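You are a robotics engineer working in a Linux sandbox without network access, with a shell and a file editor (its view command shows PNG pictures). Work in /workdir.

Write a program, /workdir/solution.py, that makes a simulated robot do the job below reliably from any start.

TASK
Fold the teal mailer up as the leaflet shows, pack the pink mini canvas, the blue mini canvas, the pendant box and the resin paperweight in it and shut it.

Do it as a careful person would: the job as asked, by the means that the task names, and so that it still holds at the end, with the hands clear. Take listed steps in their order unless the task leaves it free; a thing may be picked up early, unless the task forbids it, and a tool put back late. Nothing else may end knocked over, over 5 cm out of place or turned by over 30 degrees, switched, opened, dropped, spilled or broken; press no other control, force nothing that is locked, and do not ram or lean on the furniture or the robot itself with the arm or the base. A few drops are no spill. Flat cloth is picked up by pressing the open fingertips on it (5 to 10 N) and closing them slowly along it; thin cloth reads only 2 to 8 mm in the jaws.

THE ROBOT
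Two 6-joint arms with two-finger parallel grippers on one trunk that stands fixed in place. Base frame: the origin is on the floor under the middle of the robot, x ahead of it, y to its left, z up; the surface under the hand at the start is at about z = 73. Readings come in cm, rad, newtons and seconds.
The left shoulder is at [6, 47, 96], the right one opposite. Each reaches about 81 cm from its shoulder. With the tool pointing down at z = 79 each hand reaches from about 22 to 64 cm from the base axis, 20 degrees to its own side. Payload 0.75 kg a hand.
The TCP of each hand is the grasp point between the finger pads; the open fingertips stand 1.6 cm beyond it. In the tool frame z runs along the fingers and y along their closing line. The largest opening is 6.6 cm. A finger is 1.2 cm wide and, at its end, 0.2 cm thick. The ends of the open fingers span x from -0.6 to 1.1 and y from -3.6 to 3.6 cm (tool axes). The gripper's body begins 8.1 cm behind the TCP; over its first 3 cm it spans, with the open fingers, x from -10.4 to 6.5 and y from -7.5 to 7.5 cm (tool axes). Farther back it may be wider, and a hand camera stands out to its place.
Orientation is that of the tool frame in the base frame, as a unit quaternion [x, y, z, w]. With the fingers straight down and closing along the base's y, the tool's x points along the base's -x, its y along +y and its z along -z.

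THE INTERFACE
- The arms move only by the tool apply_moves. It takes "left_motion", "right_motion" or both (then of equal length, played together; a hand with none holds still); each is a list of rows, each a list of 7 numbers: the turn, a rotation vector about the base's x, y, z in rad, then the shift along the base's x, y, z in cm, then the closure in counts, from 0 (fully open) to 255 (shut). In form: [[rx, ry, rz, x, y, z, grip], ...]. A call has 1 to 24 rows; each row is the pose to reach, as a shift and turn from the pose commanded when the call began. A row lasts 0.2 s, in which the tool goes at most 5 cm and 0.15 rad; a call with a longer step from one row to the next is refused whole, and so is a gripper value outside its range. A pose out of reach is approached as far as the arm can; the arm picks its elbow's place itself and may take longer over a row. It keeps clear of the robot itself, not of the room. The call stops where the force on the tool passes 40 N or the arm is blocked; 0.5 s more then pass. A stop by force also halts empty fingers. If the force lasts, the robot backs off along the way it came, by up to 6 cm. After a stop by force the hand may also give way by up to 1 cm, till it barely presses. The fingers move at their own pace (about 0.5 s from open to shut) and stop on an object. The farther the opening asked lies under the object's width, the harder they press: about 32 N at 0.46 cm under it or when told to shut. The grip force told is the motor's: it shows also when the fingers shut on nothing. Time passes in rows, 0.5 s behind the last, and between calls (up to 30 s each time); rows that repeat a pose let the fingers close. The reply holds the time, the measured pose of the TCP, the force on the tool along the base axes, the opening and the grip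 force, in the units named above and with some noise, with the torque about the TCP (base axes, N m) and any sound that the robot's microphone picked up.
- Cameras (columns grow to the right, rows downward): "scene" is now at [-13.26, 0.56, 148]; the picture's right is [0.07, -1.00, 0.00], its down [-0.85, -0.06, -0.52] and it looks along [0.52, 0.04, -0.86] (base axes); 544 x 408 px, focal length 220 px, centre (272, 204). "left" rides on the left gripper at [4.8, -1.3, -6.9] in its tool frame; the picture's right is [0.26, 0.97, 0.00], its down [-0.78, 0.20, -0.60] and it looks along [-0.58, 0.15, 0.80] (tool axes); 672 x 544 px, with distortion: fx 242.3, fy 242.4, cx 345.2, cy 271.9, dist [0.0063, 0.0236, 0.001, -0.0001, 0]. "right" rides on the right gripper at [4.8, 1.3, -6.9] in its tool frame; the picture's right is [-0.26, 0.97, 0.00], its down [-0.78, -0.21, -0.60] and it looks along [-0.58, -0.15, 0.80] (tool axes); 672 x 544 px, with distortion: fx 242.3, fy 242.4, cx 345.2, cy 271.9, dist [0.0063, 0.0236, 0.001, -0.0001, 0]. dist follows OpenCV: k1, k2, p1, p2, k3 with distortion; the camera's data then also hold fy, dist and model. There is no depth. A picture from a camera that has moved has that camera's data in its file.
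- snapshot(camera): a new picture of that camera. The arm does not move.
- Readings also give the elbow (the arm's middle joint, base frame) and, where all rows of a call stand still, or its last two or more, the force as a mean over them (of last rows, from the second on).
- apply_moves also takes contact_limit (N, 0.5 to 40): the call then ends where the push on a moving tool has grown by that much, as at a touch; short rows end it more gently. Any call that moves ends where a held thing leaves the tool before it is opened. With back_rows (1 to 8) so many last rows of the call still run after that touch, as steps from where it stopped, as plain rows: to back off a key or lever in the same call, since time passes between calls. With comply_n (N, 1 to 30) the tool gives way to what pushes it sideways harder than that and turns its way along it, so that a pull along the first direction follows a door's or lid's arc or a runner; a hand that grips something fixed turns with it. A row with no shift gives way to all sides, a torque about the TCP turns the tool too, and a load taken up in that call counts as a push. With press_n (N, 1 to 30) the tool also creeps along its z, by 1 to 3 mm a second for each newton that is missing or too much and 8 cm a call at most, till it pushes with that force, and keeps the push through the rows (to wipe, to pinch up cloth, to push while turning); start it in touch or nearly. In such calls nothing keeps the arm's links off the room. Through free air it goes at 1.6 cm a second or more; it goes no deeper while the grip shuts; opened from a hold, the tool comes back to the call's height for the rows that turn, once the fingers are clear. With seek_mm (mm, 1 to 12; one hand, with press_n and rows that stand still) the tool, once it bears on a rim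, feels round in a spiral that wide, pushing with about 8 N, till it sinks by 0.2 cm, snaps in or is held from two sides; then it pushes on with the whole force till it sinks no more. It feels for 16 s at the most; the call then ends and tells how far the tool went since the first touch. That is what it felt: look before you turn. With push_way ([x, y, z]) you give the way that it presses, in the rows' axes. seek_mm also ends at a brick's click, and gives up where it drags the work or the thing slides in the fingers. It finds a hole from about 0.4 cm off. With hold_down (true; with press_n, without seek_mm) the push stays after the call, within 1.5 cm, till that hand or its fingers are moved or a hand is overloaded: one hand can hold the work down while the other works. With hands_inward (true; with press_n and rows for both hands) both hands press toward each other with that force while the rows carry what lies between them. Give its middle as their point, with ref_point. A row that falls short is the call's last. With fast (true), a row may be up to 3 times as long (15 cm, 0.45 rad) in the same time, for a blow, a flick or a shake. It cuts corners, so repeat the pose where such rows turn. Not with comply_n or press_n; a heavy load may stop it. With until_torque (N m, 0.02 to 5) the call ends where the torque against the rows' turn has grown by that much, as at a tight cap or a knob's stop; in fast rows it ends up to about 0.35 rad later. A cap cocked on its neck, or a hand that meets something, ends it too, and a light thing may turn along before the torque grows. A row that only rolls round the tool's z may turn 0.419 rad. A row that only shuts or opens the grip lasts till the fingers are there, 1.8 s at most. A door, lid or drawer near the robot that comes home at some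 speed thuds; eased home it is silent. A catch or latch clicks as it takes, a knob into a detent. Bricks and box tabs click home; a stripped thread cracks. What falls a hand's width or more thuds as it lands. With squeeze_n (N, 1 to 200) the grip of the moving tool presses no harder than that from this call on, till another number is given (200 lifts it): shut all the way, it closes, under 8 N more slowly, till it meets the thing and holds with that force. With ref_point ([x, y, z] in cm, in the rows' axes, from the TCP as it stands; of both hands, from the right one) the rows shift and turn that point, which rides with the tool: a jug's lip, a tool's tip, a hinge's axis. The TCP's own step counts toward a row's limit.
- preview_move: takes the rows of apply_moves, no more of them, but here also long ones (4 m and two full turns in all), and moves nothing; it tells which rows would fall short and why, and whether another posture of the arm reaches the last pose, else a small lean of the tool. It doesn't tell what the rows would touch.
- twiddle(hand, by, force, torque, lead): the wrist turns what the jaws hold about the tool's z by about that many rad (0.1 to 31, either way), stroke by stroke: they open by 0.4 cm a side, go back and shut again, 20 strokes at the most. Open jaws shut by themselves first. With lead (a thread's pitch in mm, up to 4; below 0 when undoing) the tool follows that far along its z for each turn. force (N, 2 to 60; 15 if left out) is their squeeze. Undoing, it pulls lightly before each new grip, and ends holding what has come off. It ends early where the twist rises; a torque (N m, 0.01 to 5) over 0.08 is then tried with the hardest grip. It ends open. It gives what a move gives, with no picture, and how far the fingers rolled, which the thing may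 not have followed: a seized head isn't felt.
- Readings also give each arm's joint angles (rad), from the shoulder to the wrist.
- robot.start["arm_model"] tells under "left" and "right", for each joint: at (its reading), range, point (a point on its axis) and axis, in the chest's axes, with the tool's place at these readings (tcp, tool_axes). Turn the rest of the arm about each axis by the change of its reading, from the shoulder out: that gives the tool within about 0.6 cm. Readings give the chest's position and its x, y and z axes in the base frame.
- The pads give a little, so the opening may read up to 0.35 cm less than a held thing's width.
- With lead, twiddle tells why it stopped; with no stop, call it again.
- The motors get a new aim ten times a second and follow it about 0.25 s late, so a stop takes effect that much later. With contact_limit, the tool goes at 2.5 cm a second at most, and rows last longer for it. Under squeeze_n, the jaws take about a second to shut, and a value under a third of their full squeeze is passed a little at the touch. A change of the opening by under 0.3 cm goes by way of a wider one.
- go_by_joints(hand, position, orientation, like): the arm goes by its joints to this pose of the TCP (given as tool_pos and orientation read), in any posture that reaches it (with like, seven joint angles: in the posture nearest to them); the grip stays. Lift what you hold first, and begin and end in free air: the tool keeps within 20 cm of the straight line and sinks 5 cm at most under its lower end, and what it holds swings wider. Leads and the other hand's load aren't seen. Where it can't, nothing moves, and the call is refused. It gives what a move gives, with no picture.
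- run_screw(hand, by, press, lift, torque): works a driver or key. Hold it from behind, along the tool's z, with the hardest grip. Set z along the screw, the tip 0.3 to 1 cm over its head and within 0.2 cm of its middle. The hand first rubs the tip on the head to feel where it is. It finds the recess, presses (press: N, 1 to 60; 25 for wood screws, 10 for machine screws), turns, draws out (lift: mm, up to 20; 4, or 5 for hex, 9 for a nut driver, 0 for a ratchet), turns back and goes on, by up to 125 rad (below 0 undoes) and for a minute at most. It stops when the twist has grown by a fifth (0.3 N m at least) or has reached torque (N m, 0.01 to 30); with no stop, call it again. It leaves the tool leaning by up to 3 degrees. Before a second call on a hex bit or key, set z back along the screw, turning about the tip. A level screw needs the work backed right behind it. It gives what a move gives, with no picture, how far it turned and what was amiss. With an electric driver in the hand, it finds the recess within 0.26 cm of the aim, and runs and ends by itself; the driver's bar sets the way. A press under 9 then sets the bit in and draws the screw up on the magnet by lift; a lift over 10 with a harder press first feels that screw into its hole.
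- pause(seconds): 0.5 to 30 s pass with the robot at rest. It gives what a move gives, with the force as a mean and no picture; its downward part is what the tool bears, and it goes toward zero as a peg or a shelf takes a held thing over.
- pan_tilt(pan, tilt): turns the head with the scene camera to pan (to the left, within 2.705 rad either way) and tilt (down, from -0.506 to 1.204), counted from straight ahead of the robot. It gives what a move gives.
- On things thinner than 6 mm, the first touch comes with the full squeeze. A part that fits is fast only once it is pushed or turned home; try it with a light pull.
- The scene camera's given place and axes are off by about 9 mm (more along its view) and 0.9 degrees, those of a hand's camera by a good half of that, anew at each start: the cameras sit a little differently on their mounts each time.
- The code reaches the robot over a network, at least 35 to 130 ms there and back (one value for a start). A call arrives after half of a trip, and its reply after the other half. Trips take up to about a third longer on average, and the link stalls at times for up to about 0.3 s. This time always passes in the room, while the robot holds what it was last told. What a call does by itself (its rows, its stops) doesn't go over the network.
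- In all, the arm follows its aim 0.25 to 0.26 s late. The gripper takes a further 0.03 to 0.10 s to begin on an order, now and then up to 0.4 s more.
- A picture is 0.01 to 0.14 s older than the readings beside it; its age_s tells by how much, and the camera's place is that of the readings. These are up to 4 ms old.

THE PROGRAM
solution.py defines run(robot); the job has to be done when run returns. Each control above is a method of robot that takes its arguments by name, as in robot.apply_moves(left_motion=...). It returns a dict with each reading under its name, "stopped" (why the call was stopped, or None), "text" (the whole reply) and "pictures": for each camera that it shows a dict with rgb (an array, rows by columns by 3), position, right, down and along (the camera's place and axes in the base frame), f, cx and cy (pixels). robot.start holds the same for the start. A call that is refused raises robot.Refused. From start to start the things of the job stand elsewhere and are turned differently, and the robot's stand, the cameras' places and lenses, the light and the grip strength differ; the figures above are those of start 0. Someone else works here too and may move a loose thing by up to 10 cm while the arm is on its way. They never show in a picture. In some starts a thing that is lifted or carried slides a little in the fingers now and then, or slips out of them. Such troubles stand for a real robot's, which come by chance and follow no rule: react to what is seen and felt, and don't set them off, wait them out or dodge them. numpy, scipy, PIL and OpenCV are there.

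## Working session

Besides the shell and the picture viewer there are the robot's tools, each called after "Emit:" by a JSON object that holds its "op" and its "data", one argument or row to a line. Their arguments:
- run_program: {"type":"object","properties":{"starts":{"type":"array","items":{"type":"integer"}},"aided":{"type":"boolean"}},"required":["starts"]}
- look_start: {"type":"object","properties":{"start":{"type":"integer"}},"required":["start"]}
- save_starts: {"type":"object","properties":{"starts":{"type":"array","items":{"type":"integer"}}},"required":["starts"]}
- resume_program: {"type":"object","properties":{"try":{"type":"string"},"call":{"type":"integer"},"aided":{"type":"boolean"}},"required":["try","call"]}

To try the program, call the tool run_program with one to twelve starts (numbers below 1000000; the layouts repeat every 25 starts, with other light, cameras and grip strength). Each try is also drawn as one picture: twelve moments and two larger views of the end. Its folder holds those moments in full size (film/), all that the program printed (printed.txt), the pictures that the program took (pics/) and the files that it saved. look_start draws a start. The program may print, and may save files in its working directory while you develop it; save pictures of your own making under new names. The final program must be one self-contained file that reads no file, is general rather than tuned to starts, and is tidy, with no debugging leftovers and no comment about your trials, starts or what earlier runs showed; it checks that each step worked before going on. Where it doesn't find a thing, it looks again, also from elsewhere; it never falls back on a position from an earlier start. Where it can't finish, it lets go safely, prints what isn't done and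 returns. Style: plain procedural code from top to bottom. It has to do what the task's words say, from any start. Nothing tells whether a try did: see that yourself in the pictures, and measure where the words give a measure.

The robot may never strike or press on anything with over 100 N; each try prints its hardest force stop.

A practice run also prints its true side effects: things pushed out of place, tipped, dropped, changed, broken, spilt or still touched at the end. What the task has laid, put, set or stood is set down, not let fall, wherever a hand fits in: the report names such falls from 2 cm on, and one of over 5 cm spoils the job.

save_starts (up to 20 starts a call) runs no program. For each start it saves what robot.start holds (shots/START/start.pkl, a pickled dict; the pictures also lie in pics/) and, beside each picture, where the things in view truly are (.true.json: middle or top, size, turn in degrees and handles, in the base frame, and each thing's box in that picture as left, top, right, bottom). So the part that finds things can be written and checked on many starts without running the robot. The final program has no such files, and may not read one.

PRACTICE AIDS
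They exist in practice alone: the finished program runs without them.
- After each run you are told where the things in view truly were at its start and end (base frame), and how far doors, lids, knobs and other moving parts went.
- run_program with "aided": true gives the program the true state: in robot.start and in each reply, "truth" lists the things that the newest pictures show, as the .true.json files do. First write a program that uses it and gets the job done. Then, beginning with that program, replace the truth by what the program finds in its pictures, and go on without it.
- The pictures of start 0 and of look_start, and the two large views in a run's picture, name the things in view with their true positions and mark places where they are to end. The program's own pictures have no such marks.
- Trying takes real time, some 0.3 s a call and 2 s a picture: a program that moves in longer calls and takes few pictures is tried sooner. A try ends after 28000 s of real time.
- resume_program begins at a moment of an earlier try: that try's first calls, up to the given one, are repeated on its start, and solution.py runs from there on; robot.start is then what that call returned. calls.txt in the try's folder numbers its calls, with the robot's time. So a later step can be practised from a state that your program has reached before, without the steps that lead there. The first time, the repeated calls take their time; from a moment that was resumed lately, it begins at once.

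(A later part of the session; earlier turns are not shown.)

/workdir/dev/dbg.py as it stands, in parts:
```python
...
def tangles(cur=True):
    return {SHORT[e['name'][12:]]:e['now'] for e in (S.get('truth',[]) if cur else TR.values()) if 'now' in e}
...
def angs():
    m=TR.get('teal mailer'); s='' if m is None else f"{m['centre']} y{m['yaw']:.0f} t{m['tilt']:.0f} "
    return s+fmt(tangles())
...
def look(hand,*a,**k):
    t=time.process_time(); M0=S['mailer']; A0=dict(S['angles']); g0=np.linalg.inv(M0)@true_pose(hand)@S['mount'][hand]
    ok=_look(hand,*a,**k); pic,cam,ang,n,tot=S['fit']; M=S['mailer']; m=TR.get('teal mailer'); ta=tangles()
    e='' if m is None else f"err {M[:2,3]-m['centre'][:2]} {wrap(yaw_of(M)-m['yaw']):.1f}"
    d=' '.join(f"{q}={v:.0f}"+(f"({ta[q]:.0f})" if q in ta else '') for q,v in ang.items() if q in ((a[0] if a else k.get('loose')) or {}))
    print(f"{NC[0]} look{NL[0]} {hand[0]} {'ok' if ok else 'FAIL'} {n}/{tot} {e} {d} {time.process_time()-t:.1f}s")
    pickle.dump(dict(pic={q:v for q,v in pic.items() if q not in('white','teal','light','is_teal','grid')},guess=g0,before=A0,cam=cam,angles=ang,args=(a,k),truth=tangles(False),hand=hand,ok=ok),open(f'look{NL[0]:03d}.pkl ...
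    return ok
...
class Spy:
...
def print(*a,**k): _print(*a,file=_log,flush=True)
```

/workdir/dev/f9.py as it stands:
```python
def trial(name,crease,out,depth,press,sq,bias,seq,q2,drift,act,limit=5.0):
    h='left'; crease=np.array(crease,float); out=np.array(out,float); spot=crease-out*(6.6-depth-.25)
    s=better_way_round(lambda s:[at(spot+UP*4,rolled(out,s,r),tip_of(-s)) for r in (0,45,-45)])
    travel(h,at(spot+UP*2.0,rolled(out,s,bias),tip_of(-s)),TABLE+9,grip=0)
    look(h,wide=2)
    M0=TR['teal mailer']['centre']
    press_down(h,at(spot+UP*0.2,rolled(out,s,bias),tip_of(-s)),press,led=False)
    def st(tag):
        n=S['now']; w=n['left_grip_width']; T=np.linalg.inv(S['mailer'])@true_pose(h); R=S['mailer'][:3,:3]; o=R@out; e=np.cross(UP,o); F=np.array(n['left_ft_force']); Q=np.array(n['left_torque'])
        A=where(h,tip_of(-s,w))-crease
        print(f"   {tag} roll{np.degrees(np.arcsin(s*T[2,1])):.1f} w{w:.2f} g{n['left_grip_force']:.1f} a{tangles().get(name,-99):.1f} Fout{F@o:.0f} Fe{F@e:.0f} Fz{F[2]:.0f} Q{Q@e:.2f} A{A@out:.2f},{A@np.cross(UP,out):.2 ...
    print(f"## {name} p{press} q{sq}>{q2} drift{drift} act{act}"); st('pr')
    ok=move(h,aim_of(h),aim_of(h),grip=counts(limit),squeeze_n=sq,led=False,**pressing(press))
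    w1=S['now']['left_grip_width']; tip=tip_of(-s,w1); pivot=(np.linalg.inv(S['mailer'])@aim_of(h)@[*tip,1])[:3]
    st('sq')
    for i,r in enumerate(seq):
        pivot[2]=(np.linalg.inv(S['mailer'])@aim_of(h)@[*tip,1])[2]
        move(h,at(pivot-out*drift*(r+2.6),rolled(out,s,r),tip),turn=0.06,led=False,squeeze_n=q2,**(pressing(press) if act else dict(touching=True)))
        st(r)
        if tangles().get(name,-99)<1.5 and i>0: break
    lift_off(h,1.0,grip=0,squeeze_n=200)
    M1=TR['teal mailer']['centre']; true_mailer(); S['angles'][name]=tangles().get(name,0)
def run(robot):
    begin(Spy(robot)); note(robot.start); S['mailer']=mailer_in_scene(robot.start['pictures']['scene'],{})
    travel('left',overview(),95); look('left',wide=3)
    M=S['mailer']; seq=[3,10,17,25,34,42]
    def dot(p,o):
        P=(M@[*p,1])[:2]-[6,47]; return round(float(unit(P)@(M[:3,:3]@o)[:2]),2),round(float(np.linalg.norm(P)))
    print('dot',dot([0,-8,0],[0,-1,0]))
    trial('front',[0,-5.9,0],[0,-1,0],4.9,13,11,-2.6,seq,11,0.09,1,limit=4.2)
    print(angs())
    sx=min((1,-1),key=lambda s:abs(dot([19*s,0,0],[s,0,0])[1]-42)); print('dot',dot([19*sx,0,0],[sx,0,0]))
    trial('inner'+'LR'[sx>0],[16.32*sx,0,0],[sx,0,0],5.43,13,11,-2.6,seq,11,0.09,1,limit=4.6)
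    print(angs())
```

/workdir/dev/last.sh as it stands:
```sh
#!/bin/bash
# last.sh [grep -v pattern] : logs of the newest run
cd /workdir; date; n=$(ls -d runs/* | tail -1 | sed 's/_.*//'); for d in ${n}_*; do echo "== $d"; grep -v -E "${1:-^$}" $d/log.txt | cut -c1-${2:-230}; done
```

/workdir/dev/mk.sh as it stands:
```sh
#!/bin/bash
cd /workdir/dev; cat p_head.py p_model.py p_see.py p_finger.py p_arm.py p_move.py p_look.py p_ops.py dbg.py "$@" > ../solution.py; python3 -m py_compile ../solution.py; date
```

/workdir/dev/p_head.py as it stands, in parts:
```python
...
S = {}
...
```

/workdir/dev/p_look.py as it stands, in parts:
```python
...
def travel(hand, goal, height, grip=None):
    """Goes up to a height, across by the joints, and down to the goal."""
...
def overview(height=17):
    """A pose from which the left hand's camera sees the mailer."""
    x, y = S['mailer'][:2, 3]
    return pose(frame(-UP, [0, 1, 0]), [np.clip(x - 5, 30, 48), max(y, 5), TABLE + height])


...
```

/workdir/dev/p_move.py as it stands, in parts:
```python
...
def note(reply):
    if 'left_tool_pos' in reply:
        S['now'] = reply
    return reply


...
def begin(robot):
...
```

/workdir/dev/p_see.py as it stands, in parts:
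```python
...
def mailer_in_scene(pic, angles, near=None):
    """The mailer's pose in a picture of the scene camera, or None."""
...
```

```bash
cd /workdir; dev/last.sh ' look' 150
```

```text
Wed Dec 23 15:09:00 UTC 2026
== runs/027_start12
dot (0.51, 50)
## front p13 q11>11 drift0.09 act1
   pr roll-2.1 w6.60 g0.1 a0.0 Fout-1 Fe-5 Fz20 Q0.94 A-1.35,0.00,0.08 M[0. 0.]
   sq roll-2.2 w6.17 g8.8 a0.2 Fout-3 Fe-4 Fz13 Q0.29 A-1.29,0.04,0.13 M[0.1 0. ]
   3 roll3.3 w6.14 g9.7 a7.3 Fout5 Fe5 Fz18 Q1.04 A-1.32,0.09,0.15 M[0.1 0. ]
   10 roll10.5 w4.46 g0.0 a0.2 Fout2 Fe3 Fz17 Q0.58 A-1.34,0.23,0.18 M[ 0.1 -0.1]
[50.0, 31.2, 73.2] y1 t0 
dot (-0.8, 30)
## innerL p13 q11>11 drift0.09 act1
   pr roll-2.6 w6.60 g0.0 a-0.0 Fout8 Fe-9 Fz16 Q-0.09 A-0.76,0.28,0.13 M[0. 0.]
   sq roll-2.5 w6.17 g8.6 a-0.0 Fout5 Fe-5 Fz13 Q0.47 A-0.63,0.35,0.12 M[-0.2  0. ]
   3 roll3.0 w6.17 g8.8 a2.7 Fout14 Fe-8 Fz22 Q0.80 A-0.95,0.51,0.10 M[ 0.1 -0.1]
   10 roll10.2 w6.14 g9.9 a7.5 Fout14 Fe-5 Fz18 Q0.71 A-1.32,0.63,0.09 M[ 0.5 -0.1]
   17 roll17.5 w6.11 g8.6 a11.7 Fout15 Fe-4 Fz20 Q0.59 A-1.80,0.70,0.06 M[ 1.  -0.2]
   25 roll25.9 w6.04 g9.7 a18.0 Fout19 Fe-5 Fz20 Q0.53 A-2.36,0.80,0.06 M[ 1.5 -0.3]
   34 roll34.6 w5.78 g8.8 a30.2 Fout14 Fe-4 Fz16 Q0.38 A-3.19,0.82,0.09 M[ 2.6 -0.3]
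   42 roll43.0 w5.68 g9.3 a43.9 Fout18 Fe-4 Fz18 Q0.36 A-3.76,0.89,0.08 M[ 3.1 -0.3]
[53.3, 31.0, 73.2] y1 t0 innerL=16
== runs/027_start13
dot (-0.62, 34)
## front p13 q11>11 drift0.09 act1
   pr roll-2.5 w6.59 g0.3 a0.0 Fout-1 Fe1 Fz8 Q-0.09 A-1.37,-0.01,0.20 M[0. 0.]
   sq roll-2.4 w5.25 g9.4 a0.6 Fout3 Fe-2 Fz8 Q0.43 A-0.55,-0.01,0.19 M[0. 0.]
   3 roll3.1 w5.06 g11.3 a6.0 Fout13 Fe-7 Fz26 Q0.97 A-0.68,0.22,0.23 M[0.4 0. ]
   10 roll10.1 w4.00 g0.1 a0.1 Fout12 Fe-4 Fz14 Q0.47 A-0.71,0.42,0.32 M[0.6 0. ]
[40.7, 25.4, 73.2] y-84 t0 
dot (0.85, 54)
## innerR p13 q11>11 drift0.09 act1
   pr roll-2.1 w6.56 g0.0 a0.0 Fout-5 Fe-2 Fz20 Q0.55 A-0.87,-0.14,0.26 M[0.  0.1]
   sq roll-1.9 w5.60 g9.1 a1.2 Fout-5 Fe-3 Fz13 Q0.39 A-0.19,-0.07,0.26 M[ 0.1 -0.1]
   3 roll4.1 w5.57 g11.5 a7.3 Fout12 Fe9 Fz14 Q0.82 A-0.17,-0.02,0.29 M[ 0.1 -0.1]
   10 roll11.7 w5.54 g11.1 a13.2 Fout16 Fe10 Fz13 Q0.59 A-0.25,0.05,0.33 M[0.2 0. ]
   17 roll19.2 w5.50 g10.1 a19.4 Fout16 Fe9 Fz15 Q0.45 A-0.52,0.08,0.41 M[0.4 0.3]
   25 roll27.2 w5.47 g8.7 a27.0 Fout16 Fe8 Fz15 Q0.29 A-1.03,0.12,0.48 M[0.4 0.8]
   34 roll32.4 w5.31 g10.5 a33.2 Fout12 Fe7 Fz15 Q0.23 A-1.75,0.16,0.53 M[-1.   1.6]
   42 roll34.3 w4.61 g0.0 a11.4 Fout10 Fe6 Fz14 Q0.15 A-2.12,-0.01,0.70 M[-1.7  2.1]
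[38.3, 28.9, 73.1] y-84 t0 innerR=12
== runs/027_start14
dot (0.2, 37)
## front p13 q11>11 drift0.09 act1
   pr roll-2.5 w6.53 g0.1 a0.0 Fout-3 Fe-15 Fz15 Q-0.57 A-1.40,0.02,0.15 M[0. 0.]
   sq roll-2.0 w5.38 g9.9 a0.7 Fout1 Fe-5 Fz13 Q0.42 A-0.65,0.26,0.11 M[0.1 0. ]
   3 roll3.3 w5.31 g10.0 a6.8 Fout5 Fe-1 Fz23 Q0.87 A-0.72,0.37,0.08 M[0.3 0. ]
   10 roll10.4 w4.19 g0.1 a0.0 Fout1 Fe0 Fz8 Q-0.02 A-1.16,0.71,0.06 M[1.1 0.6]
[40.1, 32.4, 73.2] y-26 t0 
dot (1.0, 55)
## innerR p13 q11>11 drift0.09 act1
   pr roll-2.2 w6.27 g0.0 a-0.0 Fout-19 Fe1 Fz18 Q0.23 A-0.47,0.06,0.28 M[0. 0.]
   sq roll-1.3 w5.58 g8.9 a0.8 Fout-7 Fe0 Fz14 Q0.55 A0.28,0.04,0.23 M[ 0.3 -0.2]
   3 roll5.4 w5.48 g9.4 a7.6 Fout14 Fe1 Fz15 Q0.86 A0.36,-0.01,0.27 M[ 0.3 -0.2]
   10 roll13.3 w5.45 g9.5 a14.4 Fout17 Fe-1 Fz14 Q0.77 A0.36,-0.16,0.34 M[ 0.3 -0.2]
   17 roll21.0 w5.45 g9.9 a20.7 Fout19 Fe0 Fz14 Q0.65 A0.08,-0.27,0.38 M[-0.1 -0.4]
   25 roll29.7 w5.38 g9.1 a29.5 Fout14 Fe-2 Fz15 Q0.62 A-0.34,-0.48,0.44 M[-0.5 -0.2]
   34 roll37.0 w5.31 g9.5 a37.1 Fout9 Fe-7 Fz8 Q0.37 A-0.94,-0.67,0.50 M[-1.1  0. ]
   42 roll37.1 w5.31 g9.5 a37.4 Fout9 Fe-5 Fz10 Q0.26 A-0.96,-0.66,0.50 M[-1.1  0. ]
[37.2, 33.9, 73.2] y-24 t0 innerR=14
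== runs/027_start21
dot (-0.94, 29)
  STOP stopped in row 4 (left hand): the force on the tool passed its limit at 40 N (the readings are from after the 
## front p13 q11>11 drift0.09 act1
   pr roll-2.6 w6.59 g0.1 a0.0 Fout-0 Fe-2 Fz4 Q-0.18 A-1.53,-0.13,0.28 M[0. 0.]
  STOP stopped in row 2 (left hand): the force on the tool passed its limit at 40 N (the readings are from after the 
   sq roll-3.5 w4.70 g0.1 a0.1 Fout-0 Fe0 Fz1 Q-0.05 A-0.80,-0.24,0.22 M[ 0.7 -0.7]
   3 roll2.1 w4.14 g0.1 a0.1 Fout10 Fe3 Fz26 Q0.01 A-1.24,-0.41,0.21 M[ 1.1 -1.2]
   10 roll9.9 w4.05 g0.1 a0.1 Fout17 Fe5 Fz20 Q0.64 A-1.34,-0.35,0.23 M[ 1.2 -1.2]
[39.0, 25.8, 73.2] y-144 t0 
dot (0.64, 46)
## innerL p13 q11>11 drift0.09 act1
   pr roll-2.3 w6.49 g0.0 a-0.0 Fout-6 Fe7 Fz21 Q-0.39 A-0.99,-0.07,0.19 M[ 0.  -0.1]
   sq roll-2.0 w6.11 g9.8 a-0.2 Fout-4 Fe7 Fz16 Q0.36 A-0.65,-0.07,0.16 M[0. 0.]
   3 roll3.4 w6.09 g9.4 a2.8 Fout9 Fe-5 Fz16 Q0.86 A-0.64,-0.02,0.12 M[0. 0.]
   10 roll11.0 w6.05 g8.7 a7.5 Fout13 Fe-6 Fz15 Q0.70 A-0.66,0.06,0.07 M[-0.1  0. ]
   17 roll18.8 w6.01 g9.1 a11.9 Fout14 Fe-7 Fz16 Q0.54 A-0.92,0.04,0.04 M[-0.4 -0.2]
   25 roll26.5 w5.96 g8.2 a17.1 Fout11 Fe-2 Fz16 Q0.30 A-1.63,-0.09,0.07 M[-0.9 -0.8]
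   34 roll35.6 w5.84 g9.4 a32.5 Fout9 Fe-3 Fz16 Q0.29 A-2.60,-0.32,0.07 M[-1.6 -1.7]
   42 roll43.9 w5.73 g9.7 a43.9 Fout8 Fe1 Fz16 Q0.16 A-3.30,-0.39,0.14 M[-2.1 -2.3]
[35.7, 22.7, 73.2] y-143 t0 innerL=17
== runs/027_start23
dot (-0.69, 31)
  STOP stopped in row 4 (left hand): the force on the tool passed its limit at 40 N (the readings are from after the 
## front p13 q11>11 drift0.09 act1
   pr roll-2.6 w6.61 g0.1 a0.0 Fout3 Fe-3 Fz4 Q-0.09 A-1.46,-0.07,0.11 M[0. 0.]
   sq roll-3.5 w4.25 g0.9 a0.1 Fout8 Fe-6 Fz35 Q0.07 A-0.55,0.19,0.06 M[1.1 0.4]
   3 roll2.3 w4.09 g0.1 a0.0 Fout12 Fe-7 Fz13 Q0.44 A-0.60,0.10,0.10 M[1.2 0.4]
   10 roll9.4 w3.98 g0.1 a0.1 Fout15 Fe-9 Fz21 Q0.55 A-1.06,0.16,0.07 M[1.6 0.4]
  STOP stopped in row 1 (left hand): the force on the tool passed its limit at 40 N (the readings are from after the 
[44.0, 36.3, 73.2] y-69 t0 
dot (0.81, 51)
## innerR p13 q11>11 drift0.09 act1
   pr roll-1.7 w6.61 g1.0 a0.0 Fout-15 Fe-10 Fz19 Q0.95 A-0.46,0.36,0.17 M[ 0.  -0.1]
   sq roll-1.6 w5.99 g10.4 a0.0 Fout-4 Fe-4 Fz16 Q0.73 A-0.15,0.50,0.16 M[ 0.  -0.4]
   3 roll3.8 w5.98 g9.5 a5.2 Fout9 Fe5 Fz15 Q0.89 A-0.16,0.43,0.09 M[ 0.1 -0.4]
   10 roll11.5 w5.96 g9.3 a9.9 Fout11 Fe5 Fz15 Q0.79 A-0.12,0.29,0.06 M[ 0.  -0.4]
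   17 roll18.7 w4.54 g0.0 a-0.2 Fout9 Fe3 Fz14 Q0.59 A-0.01,0.16,-0.00 M[ 0.1 -0.4]
[43.4, 37.8, 73.2] y-68 t0 
== runs/027_start9
dot (0.9, 49)
## front p13 q11>11 drift0.09 act1
   pr roll-2.4 w6.59 g0.0 a0.0 Fout-7 Fe-3 Fz21 Q0.53 A-1.42,0.25,0.23 M[0. 0.]
   sq roll-2.4 w6.21 g9.4 a0.1 Fout-9 Fe-5 Fz13 Q0.16 A-1.23,0.28,0.24 M[ 0.2 -0.1]
   3 roll3.5 w6.17 g9.4 a7.7 Fout9 Fe3 Fz18 Q1.24 A-1.25,0.36,0.33 M[ 0.2 -0.1]
   10 roll11.4 w6.10 g9.8 a17.8 Fout12 Fe5 Fz16 Q0.97 A-1.29,0.50,0.40 M[ 0.2 -0.1]
   17 roll18.8 w4.16 g0.0 a5.5 Fout2 Fe1 Fz15 Q0.23 A-1.33,0.65,0.46 M[ 0.2 -0.2]
   25 roll26.5 w4.05 g0.1 a5.5 Fout12 Fe8 Fz9 Q0.11 A-1.72,0.84,0.48 M[ 0.2 -0.2]
   34 roll35.8 w4.03 g0.1 a5.5 Fout10 Fe3 Fz12 Q0.18 A-2.38,0.77,0.30 M[ 0.  -0.1]
   42 roll44.6 w3.99 g0.1 a5.5 Fout10 Fe4 Fz17 Q0.18 A-2.93,0.67,0.17 M[-0.3  0.1]
[46.1, 37.1, 73.1] y45 t0 front=6
dot (-0.07, 36)
## innerL p13 q11>11 drift0.09 act1
   pr roll-2.6 w6.59 g0.1 a-0.0 Fout1 Fe-13 Fz13 Q-0.38 A-1.07,-0.05,0.15 M[0. 0.]
   sq roll-2.6 w5.04 g10.0 a1.0 Fout4 Fe-9 Fz15 Q0.41 A-0.16,0.17,0.10 M[0.2 0.5]
   3 roll3.0 w5.04 g9.4 a7.0 Fout8 Fe-12 Fz23 Q0.80 A-0.30,0.24,0.17 M[0.2 0.5]
   10 roll10.0 w5.04 g9.3 a12.8 Fout9 Fe-10 Fz17 Q0.54 A-0.83,0.27,0.25 M[0.6 0.7]
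   17 roll17.0 w5.04 g9.5 a19.2 Fout9 Fe-9 Fz18 Q0.52 A-1.44,0.38,0.34 M[0.9 1.1]
   25 roll25.1 w5.04 g9.3 a27.4 Fout12 Fe-7 Fz19 Q0.48 A-1.93,0.43,0.37 M[1.2 1.4]
   34 roll34.4 w5.04 g9.3 a36.7 Fout11 Fe-6 Fz17 Q0.39 A-2.76,0.41,0.41 M[1.5 2.1]
   42 roll42.8 w5.04 g9.4 a45.1 Fout12 Fe-9 Fz18 Q0.36 A-3.41,0.39,0.43 M[1.7 2.7]
[47.9, 40.3, 73.2] y48 t0 front=6 innerL=17
```

```bash
cd /workdir/dev
python3 - <<'E'
s=open('f8.py').read()
s=s[:s.index("def run(robot):")]
s=s.replace("if tangles().get(name,-99)<1.5 and i>0: break","if S['now']['left_grip_force']<2: break")
s+='''def run(robot):
    begin(Spy(robot)); note(robot.start); S['mailer']=mailer_in_scene(robot.start['pictures']['scene'],{})
    travel('left',overview(),95); look('left',wide=3)
    for i in range(4):
        trial('front',[0,-5.9,0],[0,-1,0],4.9,13,11,-2.6,[2,4.5,7,10,14,19,26,34,42],11,0.06,1,limit=4.2)
        print(angs())
        if tangles().get('front',0)>12: break
'''
open('f9.py','w').write(s)
E
./mk.sh f9.py
```

```text
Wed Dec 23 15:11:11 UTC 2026
```

Emit:
{"op": "run_program", "data": {
  "starts": [9,12,14],
  "aided": true
}}

```text
start 9: the program ran to its end; ended at 73 s after 48 calls; force stops 0; side effects: mailer is still touched; picture: runs/028_start9/film.png
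truly, at the start (base frame, cm): teal mailer middle [46.4, 37.0, 73.1], turned 45.0 degrees; pink mini canvas middle [38.6, -11.9, 74.9], turned -43.0 degrees; teal mailer inside top [46.1, 37.2, 73.3], turned 45.0 degrees; blue mini canvas middle [44.6, -17.5, 74.9], turned -50.0 degrees; pendant box middle [46.5, -4.3, 75.0], turned -53.0 degrees; resin paperweight middle [52.5, -10.0, 75.0], turned -47.0 degrees; order board middle [45.7, -10.7, 73.5], turned -47.0 degrees; teal mailer left outer wall middle [37.4, 27.9, 73.1], turned to -0.0 degrees (shut 90.0, open 0.0); teal mailer front wall middle [52.6, 30.8, 73.1], turned to 0.0 degrees (shut 90.0, open 0.0); teal mailer left front ear middle [44.0, 22.3, 73.1], turned to -0.0 degrees (shut 90.0, open 0.0); teal mailer left wall top middle [35.2, 25.6, 73.1], turned to 0.0 degrees (shut 90.0, open 0.0); teal mailer back wall middle [40.2, 43.2, 73.1], turned to -0.0 degrees (shut 90.0, open 0.0); teal mailer left back ear middle [31.7, 34.5, 73.1], turned to 0.0 degrees (shut 90.0, open 0.0); teal mailer left inner wall middle [32.9, 23.4, 73.1], turned to 0.0 degrees (shut 90.0, open 0.0); teal mailer right outer wall middle [55.4, 46.0, 73.1], turned to -0.0 degrees (shut 90.0, open 0.0); teal mailer right front ear middle [61.1, 39.4, 73.1], turned to -0.0 degrees (shut 90.0, open 0.0)
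truly, at the end (base frame, cm): teal mailer middle [44.8, 37.9, 73.2], turned 46.0 degrees; pink mini canvas middle [38.6, -11.9, 74.9], turned -43.0 degrees; teal mailer inside top [44.5, 38.2, 73.3], turned 46.0 degrees; blue mini canvas middle [44.6, -17.5, 74.9], turned -50.0 degrees; pendant box middle [46.5, -4.3, 75.0], turned -53.0 degrees; resin paperweight middle [52.5, -10.0, 75.0], turned -47.0 degrees; teal mailer front wall middle [50.9, 31.9, 74.3], turned to 23.3 degrees (shut 90.0, open 0.0); teal mailer right front ear middle [59.3, 40.6, 74.2], turned to 0.0 degrees (shut 90.0, open 0.0); teal mailer left front ear middle [42.4, 23.3, 74.2], turned to 0.0 degrees (shut 90.0, open 0.0); teal mailer right outer wall middle [53.7, 47.0, 73.2], turned to 0.6 degrees (shut 90.0, open 0.0); teal mailer left outer wall middle [35.9, 28.8, 73.2], turned to 0.1 degrees (shut 90.0, open 0.0); teal mailer back wall middle [38.5, 44.1, 73.2], turned to -0.0 degrees (shut 90.0, open 0.0); teal mailer right wall top middle [56.0, 49.3, 73.2], turned to 0.1 degrees (shut 90.0, open 0.0); teal mailer left wall top middle [33.6, 26.5, 73.2], turned to -0.1 degrees (shut 90.0, open 0.0); teal mailer right back ear middle [47.1, 52.6, 73.2], turned to 0.5 degrees (shut 90.0, open 0.0); teal mailer left back ear middle [30.1, 35.3, 73.2], turned to 0.1 degrees (shut 90.0, open 0.0)
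truly, parts that move: teal mailer left outer wall turns from 90 (shut) to 0 (open) degrees: -0 at the start, -0 to 0.1 on the way, 0.1 at the end; teal mailer front wall turns from 90 (shut) to 0 (open) degrees: 0 at the start, 0 to 55.7 on the way, 23.3 at the end; teal mailer left front ear turns from 90 (shut) to 0 (open) degrees: -0 at the start, -0 to -0 on the way, 0 at the end; teal mailer left wall top turns from 90 (shut) to 0 (open) degrees: 0 at the start, -0.1 to 0 on the way, -0.1 at the end; teal mailer back wall turns from 90 (shut) to 0 (open) degrees: -0 at the start, -0 to -0 on the way, -0 at the end; teal mailer left back ear turns from 90 (shut) to 0 (open) degrees: 0 at the start, 0 to 0.1 on the way, 0.1 at the end; teal mailer left inner wall turns from 90 (shut) to 0 (open) degrees: 0 at the start, 0 to 0 on the way, 0 at the end; teal mailer right outer wall turns from 90 (shut) to 0 (open) degrees: -0 at the start, -0 to 0.9 on the way, 0.6 at the end

start 12: the program ran to its end; ended at 51 s after 34 calls; force stops 0; side effects: mailer is still touched; picture: runs/028_start12/film.png
truly, at the start (base frame, cm): teal mailer middle [50.0, 30.6, 73.1], turned 2.0 degrees; pink mini canvas middle [47.3, -5.0, 74.9], turned -96.0 degrees; teal mailer inside top [50.0, 31.0, 73.3], turned 2.0 degrees; blue mini canvas middle [46.3, -13.1, 74.9], turned -103.0 degrees; pendant box middle [58.1, -6.9, 75.0], turned -106.0 degrees; resin paperweight middle [57.2, -15.0, 75.0], turned -100.0 degrees; teal mailer left outer wall middle [37.2, 30.3, 73.1], turned to -0.0 degrees (shut 90.0, open 0.0); teal mailer left wall top middle [34.0, 30.2, 73.1], turned to 0.0 degrees (shut 90.0, open 0.0); teal mailer left front ear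 middle [38.1, 21.6, 73.1], turned to -0.0 degrees (shut 90.0, open 0.0); teal mailer left inner wall middle [30.8, 30.1, 73.1], turned to 0.0 degrees (shut 90.0, open 0.0); teal mailer left back ear middle [37.6, 39.0, 73.1], turned to 0.0 degrees (shut 90.0, open 0.0); teal mailer front wall middle [50.2, 21.9, 73.1], turned to 0.0 degrees (shut 90.0, open 0.0); teal mailer back wall middle [49.7, 39.4, 73.1], turned to -0.0 degrees (shut 90.0, open 0.0); teal mailer left lid wing middle [38.7, 47.9, 73.1], turned to 0.0 degrees (shut 90.0, open 0.0); teal mailer lid middle [49.5, 48.1, 73.1], turned to -0.0 degrees (shut 90.0, open 0.0); teal mailer right outer wall middle [62.7, 31.0, 73.1], turned to -0.0 degrees (shut 90.0, open 0.0)
truly, at the end (base frame, cm): teal mailer middle [49.8, 33.4, 73.2], turned 1.0 degrees; pink mini canvas middle [47.3, -5.0, 74.9], turned -96.0 degrees; teal mailer inside top [49.8, 33.8, 73.3], turned 1.0 degrees; blue mini canvas middle [46.3, -13.1, 74.9], turned -103.0 degrees; pendant box middle [58.1, -6.9, 75.0], turned -106.0 degrees; resin paperweight middle [57.2, -15.0, 75.0], turned -100.0 degrees; teal mailer front wall middle [50.0, 24.8, 74.1], turned to 20.1 degrees (shut 90.0, open 0.0); teal mailer right front ear middle [62.1, 25.2, 74.1], turned to 0.0 degrees (shut 90.0, open 0.0); teal mailer left front ear middle [37.9, 24.6, 74.1], turned to -0.0 degrees (shut 90.0, open 0.0); teal mailer right outer wall middle [62.5, 33.7, 73.2], turned to 0.0 degrees (shut 90.0, open 0.0); teal mailer left outer wall middle [37.0, 33.1, 73.2], turned to 0.1 degrees (shut 90.0, open 0.0); teal mailer back wall middle [49.6, 42.2, 73.2], turned to -0.0 degrees (shut 90.0, open 0.0); teal mailer right wall top middle [65.8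, 33.8, 73.2], turned to -0.0 degrees (shut 90.0, open 0.0); teal mailer left wall top middle [33.8, 33.0, 73.2], turned to -0.0 degrees (shut 90.0, open 0.0); teal mailer right back ear middle [61.7, 42.4, 73.2], turned to 0.2 degrees (shut 90.0, open 0.0); teal mailer left back ear middle [37.5, 41.8, 73.2], turned to 0.3 degrees (shut 90.0, open 0.0)
truly, parts that move: teal mailer left outer wall turns from 90 (shut) to 0 (open) degrees: -0 at the start, -0 to 0.6 on the way, 0.1 at the end; teal mailer left wall top turns from 90 (shut) to 0 (open) degrees: 0 at the start, 0 to 0 on the way, -0 at the end; teal mailer left front ear turns from 90 (shut) to 0 (open) degrees: -0 at the start, -0 to -0 on the way, -0 at the end; teal mailer left inner wall turns from 90 (shut) to 0 (open) degrees: 0 at the start, 0 to 0 on the way, 0 at the end; teal mailer left back ear turns from 90 (shut) to 0 (open) degrees: 0 at the start, 0 to 0.3 on the way, 0.3 at the end; teal mailer front wall turns from 90 (shut) to 0 (open) degrees: 0 at the start, 0 to 50 on the way, 20.1 at the end; teal mailer back wall turns from 90 (shut) to 0 (open) degrees: -0 at the start, -0 to -0 on the way, -0 at the end; teal mailer left lid wing turns from 90 (shut) to 0 (open) degrees: 0 at the start, 0 to 0 on the way, 0 at the end

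start 14: the program ran to its end; ended at 93 s after 62 calls; force stops 0; side effects: none; picture: runs/028_start14/film.png
truly, at the start (base frame, cm): teal mailer middle [38.6, 31.0, 73.1], turned -27.0 degrees; pink mini canvas middle [28.1, -7.0, 74.9], turned -15.0 degrees; teal mailer inside top [38.8, 31.3, 73.3], turned -27.0 degrees; blue mini canvas middle [36.0, -9.1, 74.9], turned -22.0 degrees; pendant box middle [31.6, 3.4, 75.0], turned -25.0 degrees; resin paperweight middle [39.5, 1.3, 75.0], turned -19.0 degrees; order board middle [33.8, -2.6, 73.5], turned -19.0 degrees; teal mailer left outer wall middle [27.3, 36.8, 73.1], turned to -0.0 degrees (shut 90.0, open 0.0); teal mailer back wall middle [42.6, 38.8, 73.1], turned to -0.0 degrees (shut 90.0, open 0.0); teal mailer front wall middle [34.6, 23.2, 73.1], turned to 0.0 degrees (shut 90.0, open 0.0); teal mailer left wall top middle [24.4, 38.3, 73.1], turned to -0.0 degrees (shut 90.0, open 0.0); teal mailer left back ear middle [31.8, 44.2, 73.1], turned to 0.0 degrees (shut 90.0, open 0.0); teal mailer left front ear middle [23.9, 28.8, 73.1], turned to -0.0 degrees (shut 90.0, open 0.0); teal mailer left inner wall middle [21.6, 39.7, 73.1], turned to 0.0 degrees (shut 90.0, open 0.0); teal mailer right outer wall middle [50.0, 25.2, 73.1], turned to -0.0 degrees (shut 90.0, open 0.0); teal mailer lid middle [46.6, 46.5, 73.1], turned to -0.0 degrees (shut 90.0, open 0.0)
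truly, at the end (base frame, cm): teal mailer middle [43.8, 37.6, 73.2], turned -19.0 degrees; pink mini canvas middle [28.1, -7.0, 74.9], turned -15.0 degrees; teal mailer inside top [44.0, 37.9, 73.3], turned -19.0 degrees; blue mini canvas middle [36.0, -9.1, 74.9], turned -22.0 degrees; pendant box middle [31.6, 3.4, 75.0], turned -25.0 degrees; resin paperweight middle [39.5, 1.3, 75.0], turned -19.0 degrees; teal mailer front wall middle [41.1, 29.4, 74.0], turned to 18.1 degrees (shut 90.0, open 0.0); teal mailer right front ear middle [52.6, 25.6, 74.0], turned to 0.4 degrees (shut 90.0, open 0.0); teal mailer left front ear middle [29.6, 33.3, 74.0], turned to 0.2 degrees (shut 90.0, open 0.0); teal mailer right outer wall middle [55.9, 33.5, 73.2], turned to 0.0 degrees (shut 90.0, open 0.0); teal mailer left outer wall middle [31.7, 41.6, 73.2], turned to 0.1 degrees (shut 90.0, open 0.0); teal mailer back wall middle [46.6, 45.9, 73.2], turned to -0.0 degrees (shut 90.0, open 0.0); teal mailer right wall top middle [59.0, 32.5, 73.2], turned to 0.0 degrees (shut 90.0, open 0.0); teal mailer left wall top middle [28.7, 42.7, 73.2], turned to -0.1 degrees (shut 90.0, open 0.0); teal mailer right back ear middle [58.1, 41.9, 73.2], turned to 0.6 degrees (shut 90.0, open 0.0); teal mailer left back ear middle [35.1, 49.6, 73.2], turned to 0.4 degrees (shut 90.0, open 0.0)
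truly, parts that move: teal mailer left outer wall turns from 90 (shut) to 0 (open) degrees: -0 at the start, -0 to 1 on the way, 0.1 at the end; teal mailer back wall turns from 90 (shut) to 0 (open) degrees: -0 at the start, -0.1 to 0.1 on the way, -0 at the end; teal mailer front wall turns from 90 (shut) to 0 (open) degrees: 0 at the start, 0 to 46.8 on the way, 18.1 at the end; teal mailer left wall top turns from 90 (shut) to 0 (open) degrees: -0 at the start, -0.1 to -0 on the way, -0.1 at the end; teal mailer left back ear turns from 90 (shut) to 0 (open) degrees: 0 at the start, 0 to 0.4 on the way, 0.4 at the end; teal mailer left front ear turns from 90 (shut) to 0 (open) degrees: -0 at the start, -0 to 0.2 on the way, 0.2 at the end; teal mailer left inner wall turns from 90 (shut) to 0 (open) degrees: 0 at the start, 0 to 0 on the way, -0 at the end; teal mailer right outer wall turns from 90 (shut) to 0 (open) degrees: -0 at the start, -0 to 0.3 on the way, 0 at the end
```

```bash
cd /workdir; dev/last.sh ' look| pr ' 150
```

```text
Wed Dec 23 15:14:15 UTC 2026
== runs/028_start12
## front p13 q11>11 drift0.06 act1
   sq roll-2.4 w6.24 g9.3 a0.2 Fout-1 Fe-2 Fz16 Q0.89 A-1.18,0.42,0.09 M[ 0.3 -0.2]
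   2 roll2.1 w6.20 g9.9 a6.1 Fout-4 Fe-8 Fz18 Q0.82 A-1.17,0.45,0.14 M[ 0.3 -0.2]
   4.5 roll4.6 w6.20 g9.2 a9.4 Fout4 Fe5 Fz18 Q1.09 A-1.21,0.47,0.12 M[ 0.3 -0.2]
   7 roll7.2 w6.17 g9.9 a12.9 Fout4 Fe5 Fz18 Q1.12 A-1.25,0.50,0.14 M[ 0.4 -0.2]
   10 roll10.8 w6.14 g9.3 a17.3 Fout2 Fe3 Fz16 Q0.89 A-1.25,0.52,0.17 M[ 0.4 -0.2]
   14 roll14.8 w5.12 g0.1 a4.2 Fout1 Fe1 Fz13 Q0.30 A-1.13,0.60,0.18 M[ 0.4 -0.4]
[50.3, 30.7, 73.2] y1 t0 front=4
## front p13 q11>11 drift0.06 act1
   sq roll-1.9 w5.87 g9.3 a4.5 Fout-0 Fe-2 Fz15 Q0.75 A-0.87,0.41,0.14 M[ 0.3 -0.2]
   2 roll2.3 w5.84 g9.3 a9.8 Fout2 Fe0 Fz18 Q0.91 A-0.88,0.48,0.16 M[ 0.3 -0.2]
   4.5 roll4.6 w5.84 g8.7 a12.7 Fout4 Fe4 Fz17 Q1.01 A-0.91,0.48,0.15 M[ 0.3 -0.2]
   7 roll7.8 w5.81 g9.3 a16.6 Fout5 Fe5 Fz17 Q0.95 A-0.92,0.49,0.18 M[ 0.3 -0.2]
   10 roll10.6 w5.78 g8.7 a20.1 Fout6 Fe6 Fz16 Q0.91 A-0.95,0.52,0.20 M[ 0.3 -0.2]
   14 roll14.8 w5.74 g9.8 a25.4 Fout5 Fe3 Fz17 Q0.81 A-1.01,0.55,0.23 M[ 0.3 -0.2]
   19 roll20.3 w5.64 g9.8 a32.2 Fout6 Fe5 Fz16 Q0.65 A-1.05,0.58,0.25 M[ 0.3 -0.2]
   26 roll27.3 w5.02 g7.2 a37.5 Fout7 Fe5 Fz10 Q0.32 A-1.08,0.69,0.30 M[0.3 0.4]
   34 roll35.2 w4.52 g11.3 a41.9 Fout6 Fe1 Fz14 Q0.44 A-1.36,0.83,0.28 M[0.3 1.1]
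   42 roll43.2 w4.49 g9.8 a50.0 Fout7 Fe4 Fz16 Q0.38 A-1.89,1.00,0.28 M[0.4 1.6]
[49.8, 33.4, 73.1] y1 t0 front=20
== runs/028_start14
## front p13 q11>11 drift0.06 act1
   sq roll-2.3 w6.17 g8.8 a0.1 Fout2 Fe-2 Fz13 Q0.19 A-1.23,0.27,0.15 M[ 0.  -0.1]
   2 roll1.7 w6.11 g9.0 a4.9 Fout3 Fe-1 Fz24 Q1.06 A-1.28,0.23,0.10 M[ 0.  -0.1]
   4.5 roll4.4 w6.07 g9.4 a8.3 Fout5 Fe1 Fz20 Q0.91 A-1.28,0.17,0.09 M[ 0.  -0.1]
   7 roll7.1 w6.01 g9.4 a11.4 Fout4 Fe3 Fz17 Q0.79 A-1.33,0.19,0.05 M[ 0.1 -0.1]
   10 roll10.1 w5.97 g9.8 a15.2 Fout5 Fe-3 Fz15 Q0.74 A-1.39,0.21,0.05 M[ 0.2 -0.1]
   14 roll13.9 w4.12 g0.1 a0.1 Fout0 Fe-3 Fz11 Q0.33 A-1.25,0.38,0.03 M[ 0.4 -0.2]
[39.2, 31.4, 73.2] y-27 t0 
## front p13 q11>11 drift0.06 act1
   sq roll-2.6 w5.21 g9.0 a0.6 Fout-1 Fe-9 Fz11 Q0.25 A-0.48,0.34,0.17 M[0.2 0.1]
   2 roll1.9 w5.12 g9.7 a5.3 Fout2 Fe-6 Fz22 Q0.80 A-0.50,0.43,0.11 M[0.3 0. ]
   4.5 roll4.5 w5.12 g9.8 a8.2 Fout5 Fe0 Fz18 Q0.66 A-0.55,0.44,0.09 M[0.4 0. ]
   7 roll6.9 w5.12 g9.3 a10.9 Fout5 Fe0 Fz19 Q0.71 A-0.56,0.42,0.08 M[0.4 0. ]
   10 roll10.1 w4.95 g8.8 a13.8 Fout4 Fe3 Fz15 Q0.51 A-0.67,0.62,0.05 M[0.7 0.1]
   14 roll14.3 w4.42 g0.1 a0.0 Fout5 Fe-0 Fz14 Q0.22 A-0.77,0.77,0.01 M[1.  0.4]
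[40.6, 32.8, 73.2] y-25 t0 
## front p13 q11>11 drift0.06 act1
   sq roll-2.4 w5.15 g9.4 a0.7 Fout1 Fe-7 Fz12 Q0.29 A-0.28,0.51,0.13 M[ 0.2 -0.1]
   2 roll2.0 w5.12 g9.1 a5.6 Fout3 Fe-0 Fz23 Q0.82 A-0.33,0.56,0.07 M[ 0.3 -0.1]
   4.5 roll4.5 w5.12 g9.1 a8.4 Fout4 Fe2 Fz20 Q0.71 A-0.36,0.57,0.06 M[ 0.3 -0.1]
   7 roll7.3 w5.12 g10.2 a11.4 Fout5 Fe1 Fz18 Q0.69 A-0.42,0.55,0.05 M[ 0.4 -0.1]
   10 roll10.5 w4.95 g9.9 a14.3 Fout5 Fe-4 Fz11 Q0.41 A-0.49,0.73,0.05 M[0.6 0. ]
   14 roll14.6 w4.65 g9.9 a17.0 Fout5 Fe-8 Fz20 Q0.68 A-0.52,0.86,-0.02 M[0.9 0.2]
   19 roll19.5 w4.12 g0.1 a3.6 Fout4 Fe-7 Fz11 Q0.27 A-0.78,0.83,-0.05 M[1.1 0.5]
[42.1, 34.5, 73.2] y-22 t0 front=4
## front p13 q11>11 drift0.06 act1
   sq roll-2.4 w5.81 g9.7 a4.4 Fout-0 Fe-8 Fz14 Q0.36 A-0.88,0.45,0.18 M[ 0.1 -0.2]
   2 roll2.0 w5.74 g9.7 a9.7 Fout4 Fe-5 Fz24 Q0.95 A-0.91,0.58,0.13 M[ 0.2 -0.2]
   4.5 roll4.2 w5.74 g9.3 a12.4 Fout4 Fe1 Fz19 Q0.81 A-0.93,0.58,0.12 M[ 0.2 -0.2]
   7 roll7.2 w5.71 g9.6 a16.0 Fout5 Fe-4 Fz17 Q0.75 A-0.98,0.61,0.09 M[ 0.3 -0.2]
   10 roll10.3 w5.45 g9.5 a18.2 Fout5 Fe3 Fz12 Q0.45 A-1.05,0.79,0.09 M[0.6 0. ]
   14 roll14.3 w5.31 g9.9 a22.2 Fout5 Fe-11 Fz18 Q0.64 A-1.12,0.84,0.05 M[0.8 0.1]
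   19 roll19.5 w4.95 g8.2 a26.5 Fout6 Fe-4 Fz13 Q0.28 A-1.17,0.78,0.02 M[0.9 0.4]
   26 roll26.6 w4.59 g10.6 a31.4 Fout7 Fe-8 Fz20 Q0.62 A-1.22,0.66,-0.04 M[1.1 0.8]
   34 roll34.4 w4.59 g9.7 a39.0 Fout9 Fe-11 Fz17 Q0.59 A-1.77,0.55,-0.10 M[1.3 1.4]
   42 roll42.5 w4.52 g8.8 a46.8 Fout9 Fe-10 Fz16 Q0.52 A-2.36,0.55,-0.09 M[1.6 2. ]
[43.8, 37.6, 73.2] y-19 t0 front=18
== runs/028_start9
## front p13 q11>11 drift0.06 act1
   sq roll-2.2 w6.04 g9.6 a0.3 Fout-6 Fe-2 Fz16 Q0.78 A-0.93,0.15,0.20 M[ 0.3 -0.2]
   2 roll2.0 w6.02 g8.2 a5.6 Fout5 Fe2 Fz19 Q1.32 A-0.94,0.21,0.23 M[ 0.3 -0.2]
   4.5 roll4.7 w6.00 g9.4 a8.9 Fout6 Fe3 Fz17 Q1.25 A-0.96,0.27,0.25 M[ 0.3 -0.2]
   7 roll7.8 w5.99 g9.8 a12.7 Fout5 Fe3 Fz18 Q1.29 A-0.96,0.31,0.28 M[ 0.3 -0.2]
   10 roll10.7 w5.97 g8.9 a16.4 Fout7 Fe5 Fz16 Q1.17 A-1.01,0.35,0.33 M[ 0.3 -0.2]
   14 roll14.8 w4.31 g1.9 a0.5 Fout2 Fe2 Fz15 Q0.72 A-0.64,0.44,0.36 M[ 0.5 -0.5]
[46.1, 37.0, 73.1] y46 t0 
## front p13 q11>11 drift0.06 act1
   sq roll-2.1 w5.81 g9.0 a0.9 Fout-2 Fe-2 Fz15 Q0.85 A-0.83,0.18,0.22 M[ 0.2 -0.1]
   2 roll2.6 w5.79 g9.1 a6.6 Fout4 Fe3 Fz18 Q1.24 A-0.84,0.24,0.25 M[ 0.2 -0.1]
   4.5 roll5.4 w5.78 g9.0 a9.9 Fout7 Fe3 Fz16 Q1.16 A-0.81,0.28,0.29 M[ 0.2 -0.1]
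   7 roll8.1 w5.76 g9.1 a13.1 Fout7 Fe5 Fz18 Q1.14 A-0.84,0.31,0.34 M[ 0.2 -0.1]
   10 roll11.4 w5.74 g9.9 a17.0 Fout9 Fe5 Fz16 Q1.09 A-0.87,0.38,0.35 M[ 0.2 -0.1]
   14 roll15.8 w5.68 g9.4 a22.3 Fout8 Fe4 Fz17 Q1.10 A-0.92,0.46,0.41 M[ 0.2 -0.1]
   19 roll20.9 w4.20 g0.0 a8.4 Fout1 Fe1 Fz12 Q0.02 A-0.61,0.53,0.47 M[0.1 0. ]
[45.1, 37.6, 73.1] y46 t0 front=8
## front p13 q11>11 drift0.06 act1
   sq roll-1.8 w5.59 g9.8 a8.6 Fout-2 Fe-1 Fz16 Q0.93 A-0.56,0.09,0.29 M[ 0.3 -0.2]
   2 roll2.2 w5.57 g9.6 a13.4 Fout5 Fe3 Fz18 Q1.16 A-0.55,0.16,0.34 M[ 0.3 -0.2]
   4.5 roll5.4 w5.55 g9.1 a17.1 Fout7 Fe3 Fz17 Q1.13 A-0.55,0.18,0.38 M[ 0.3 -0.2]
   7 roll7.9 w5.53 g9.3 a20.1 Fout8 Fe4 Fz16 Q1.11 A-0.59,0.24,0.41 M[ 0.3 -0.2]
   10 roll11.1 w5.49 g8.8 a23.9 Fout8 Fe4 Fz18 Q1.09 A-0.60,0.29,0.45 M[ 0.3 -0.2]
   14 roll15.5 w5.43 g8.9 a29.1 Fout7 Fe5 Fz17 Q1.04 A-0.63,0.43,0.51 M[ 0.3 -0.2]
   19 roll20.8 w4.60 g8.7 a30.2 Fout2 Fe0 Fz11 Q0.14 A-0.33,0.52,0.57 M[0.  0.1]
   26 roll28.1 w4.56 g12.9 a37.8 Fout4 Fe3 Fz15 Q0.60 A-0.68,0.70,0.52 M[-0.1  0.2]
   34 roll36.0 w4.54 g11.9 a46.6 Fout8 Fe2 Fz13 Q0.46 A-1.06,0.67,0.39 M[-0.1  0.2]
   42 roll44.7 w4.52 g11.9 a55.7 Fout11 Fe3 Fz15 Q0.44 A-1.24,0.62,0.26 M[-0.1  0.2]
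[44.8, 37.9, 73.1] y46 t0 front=23
```

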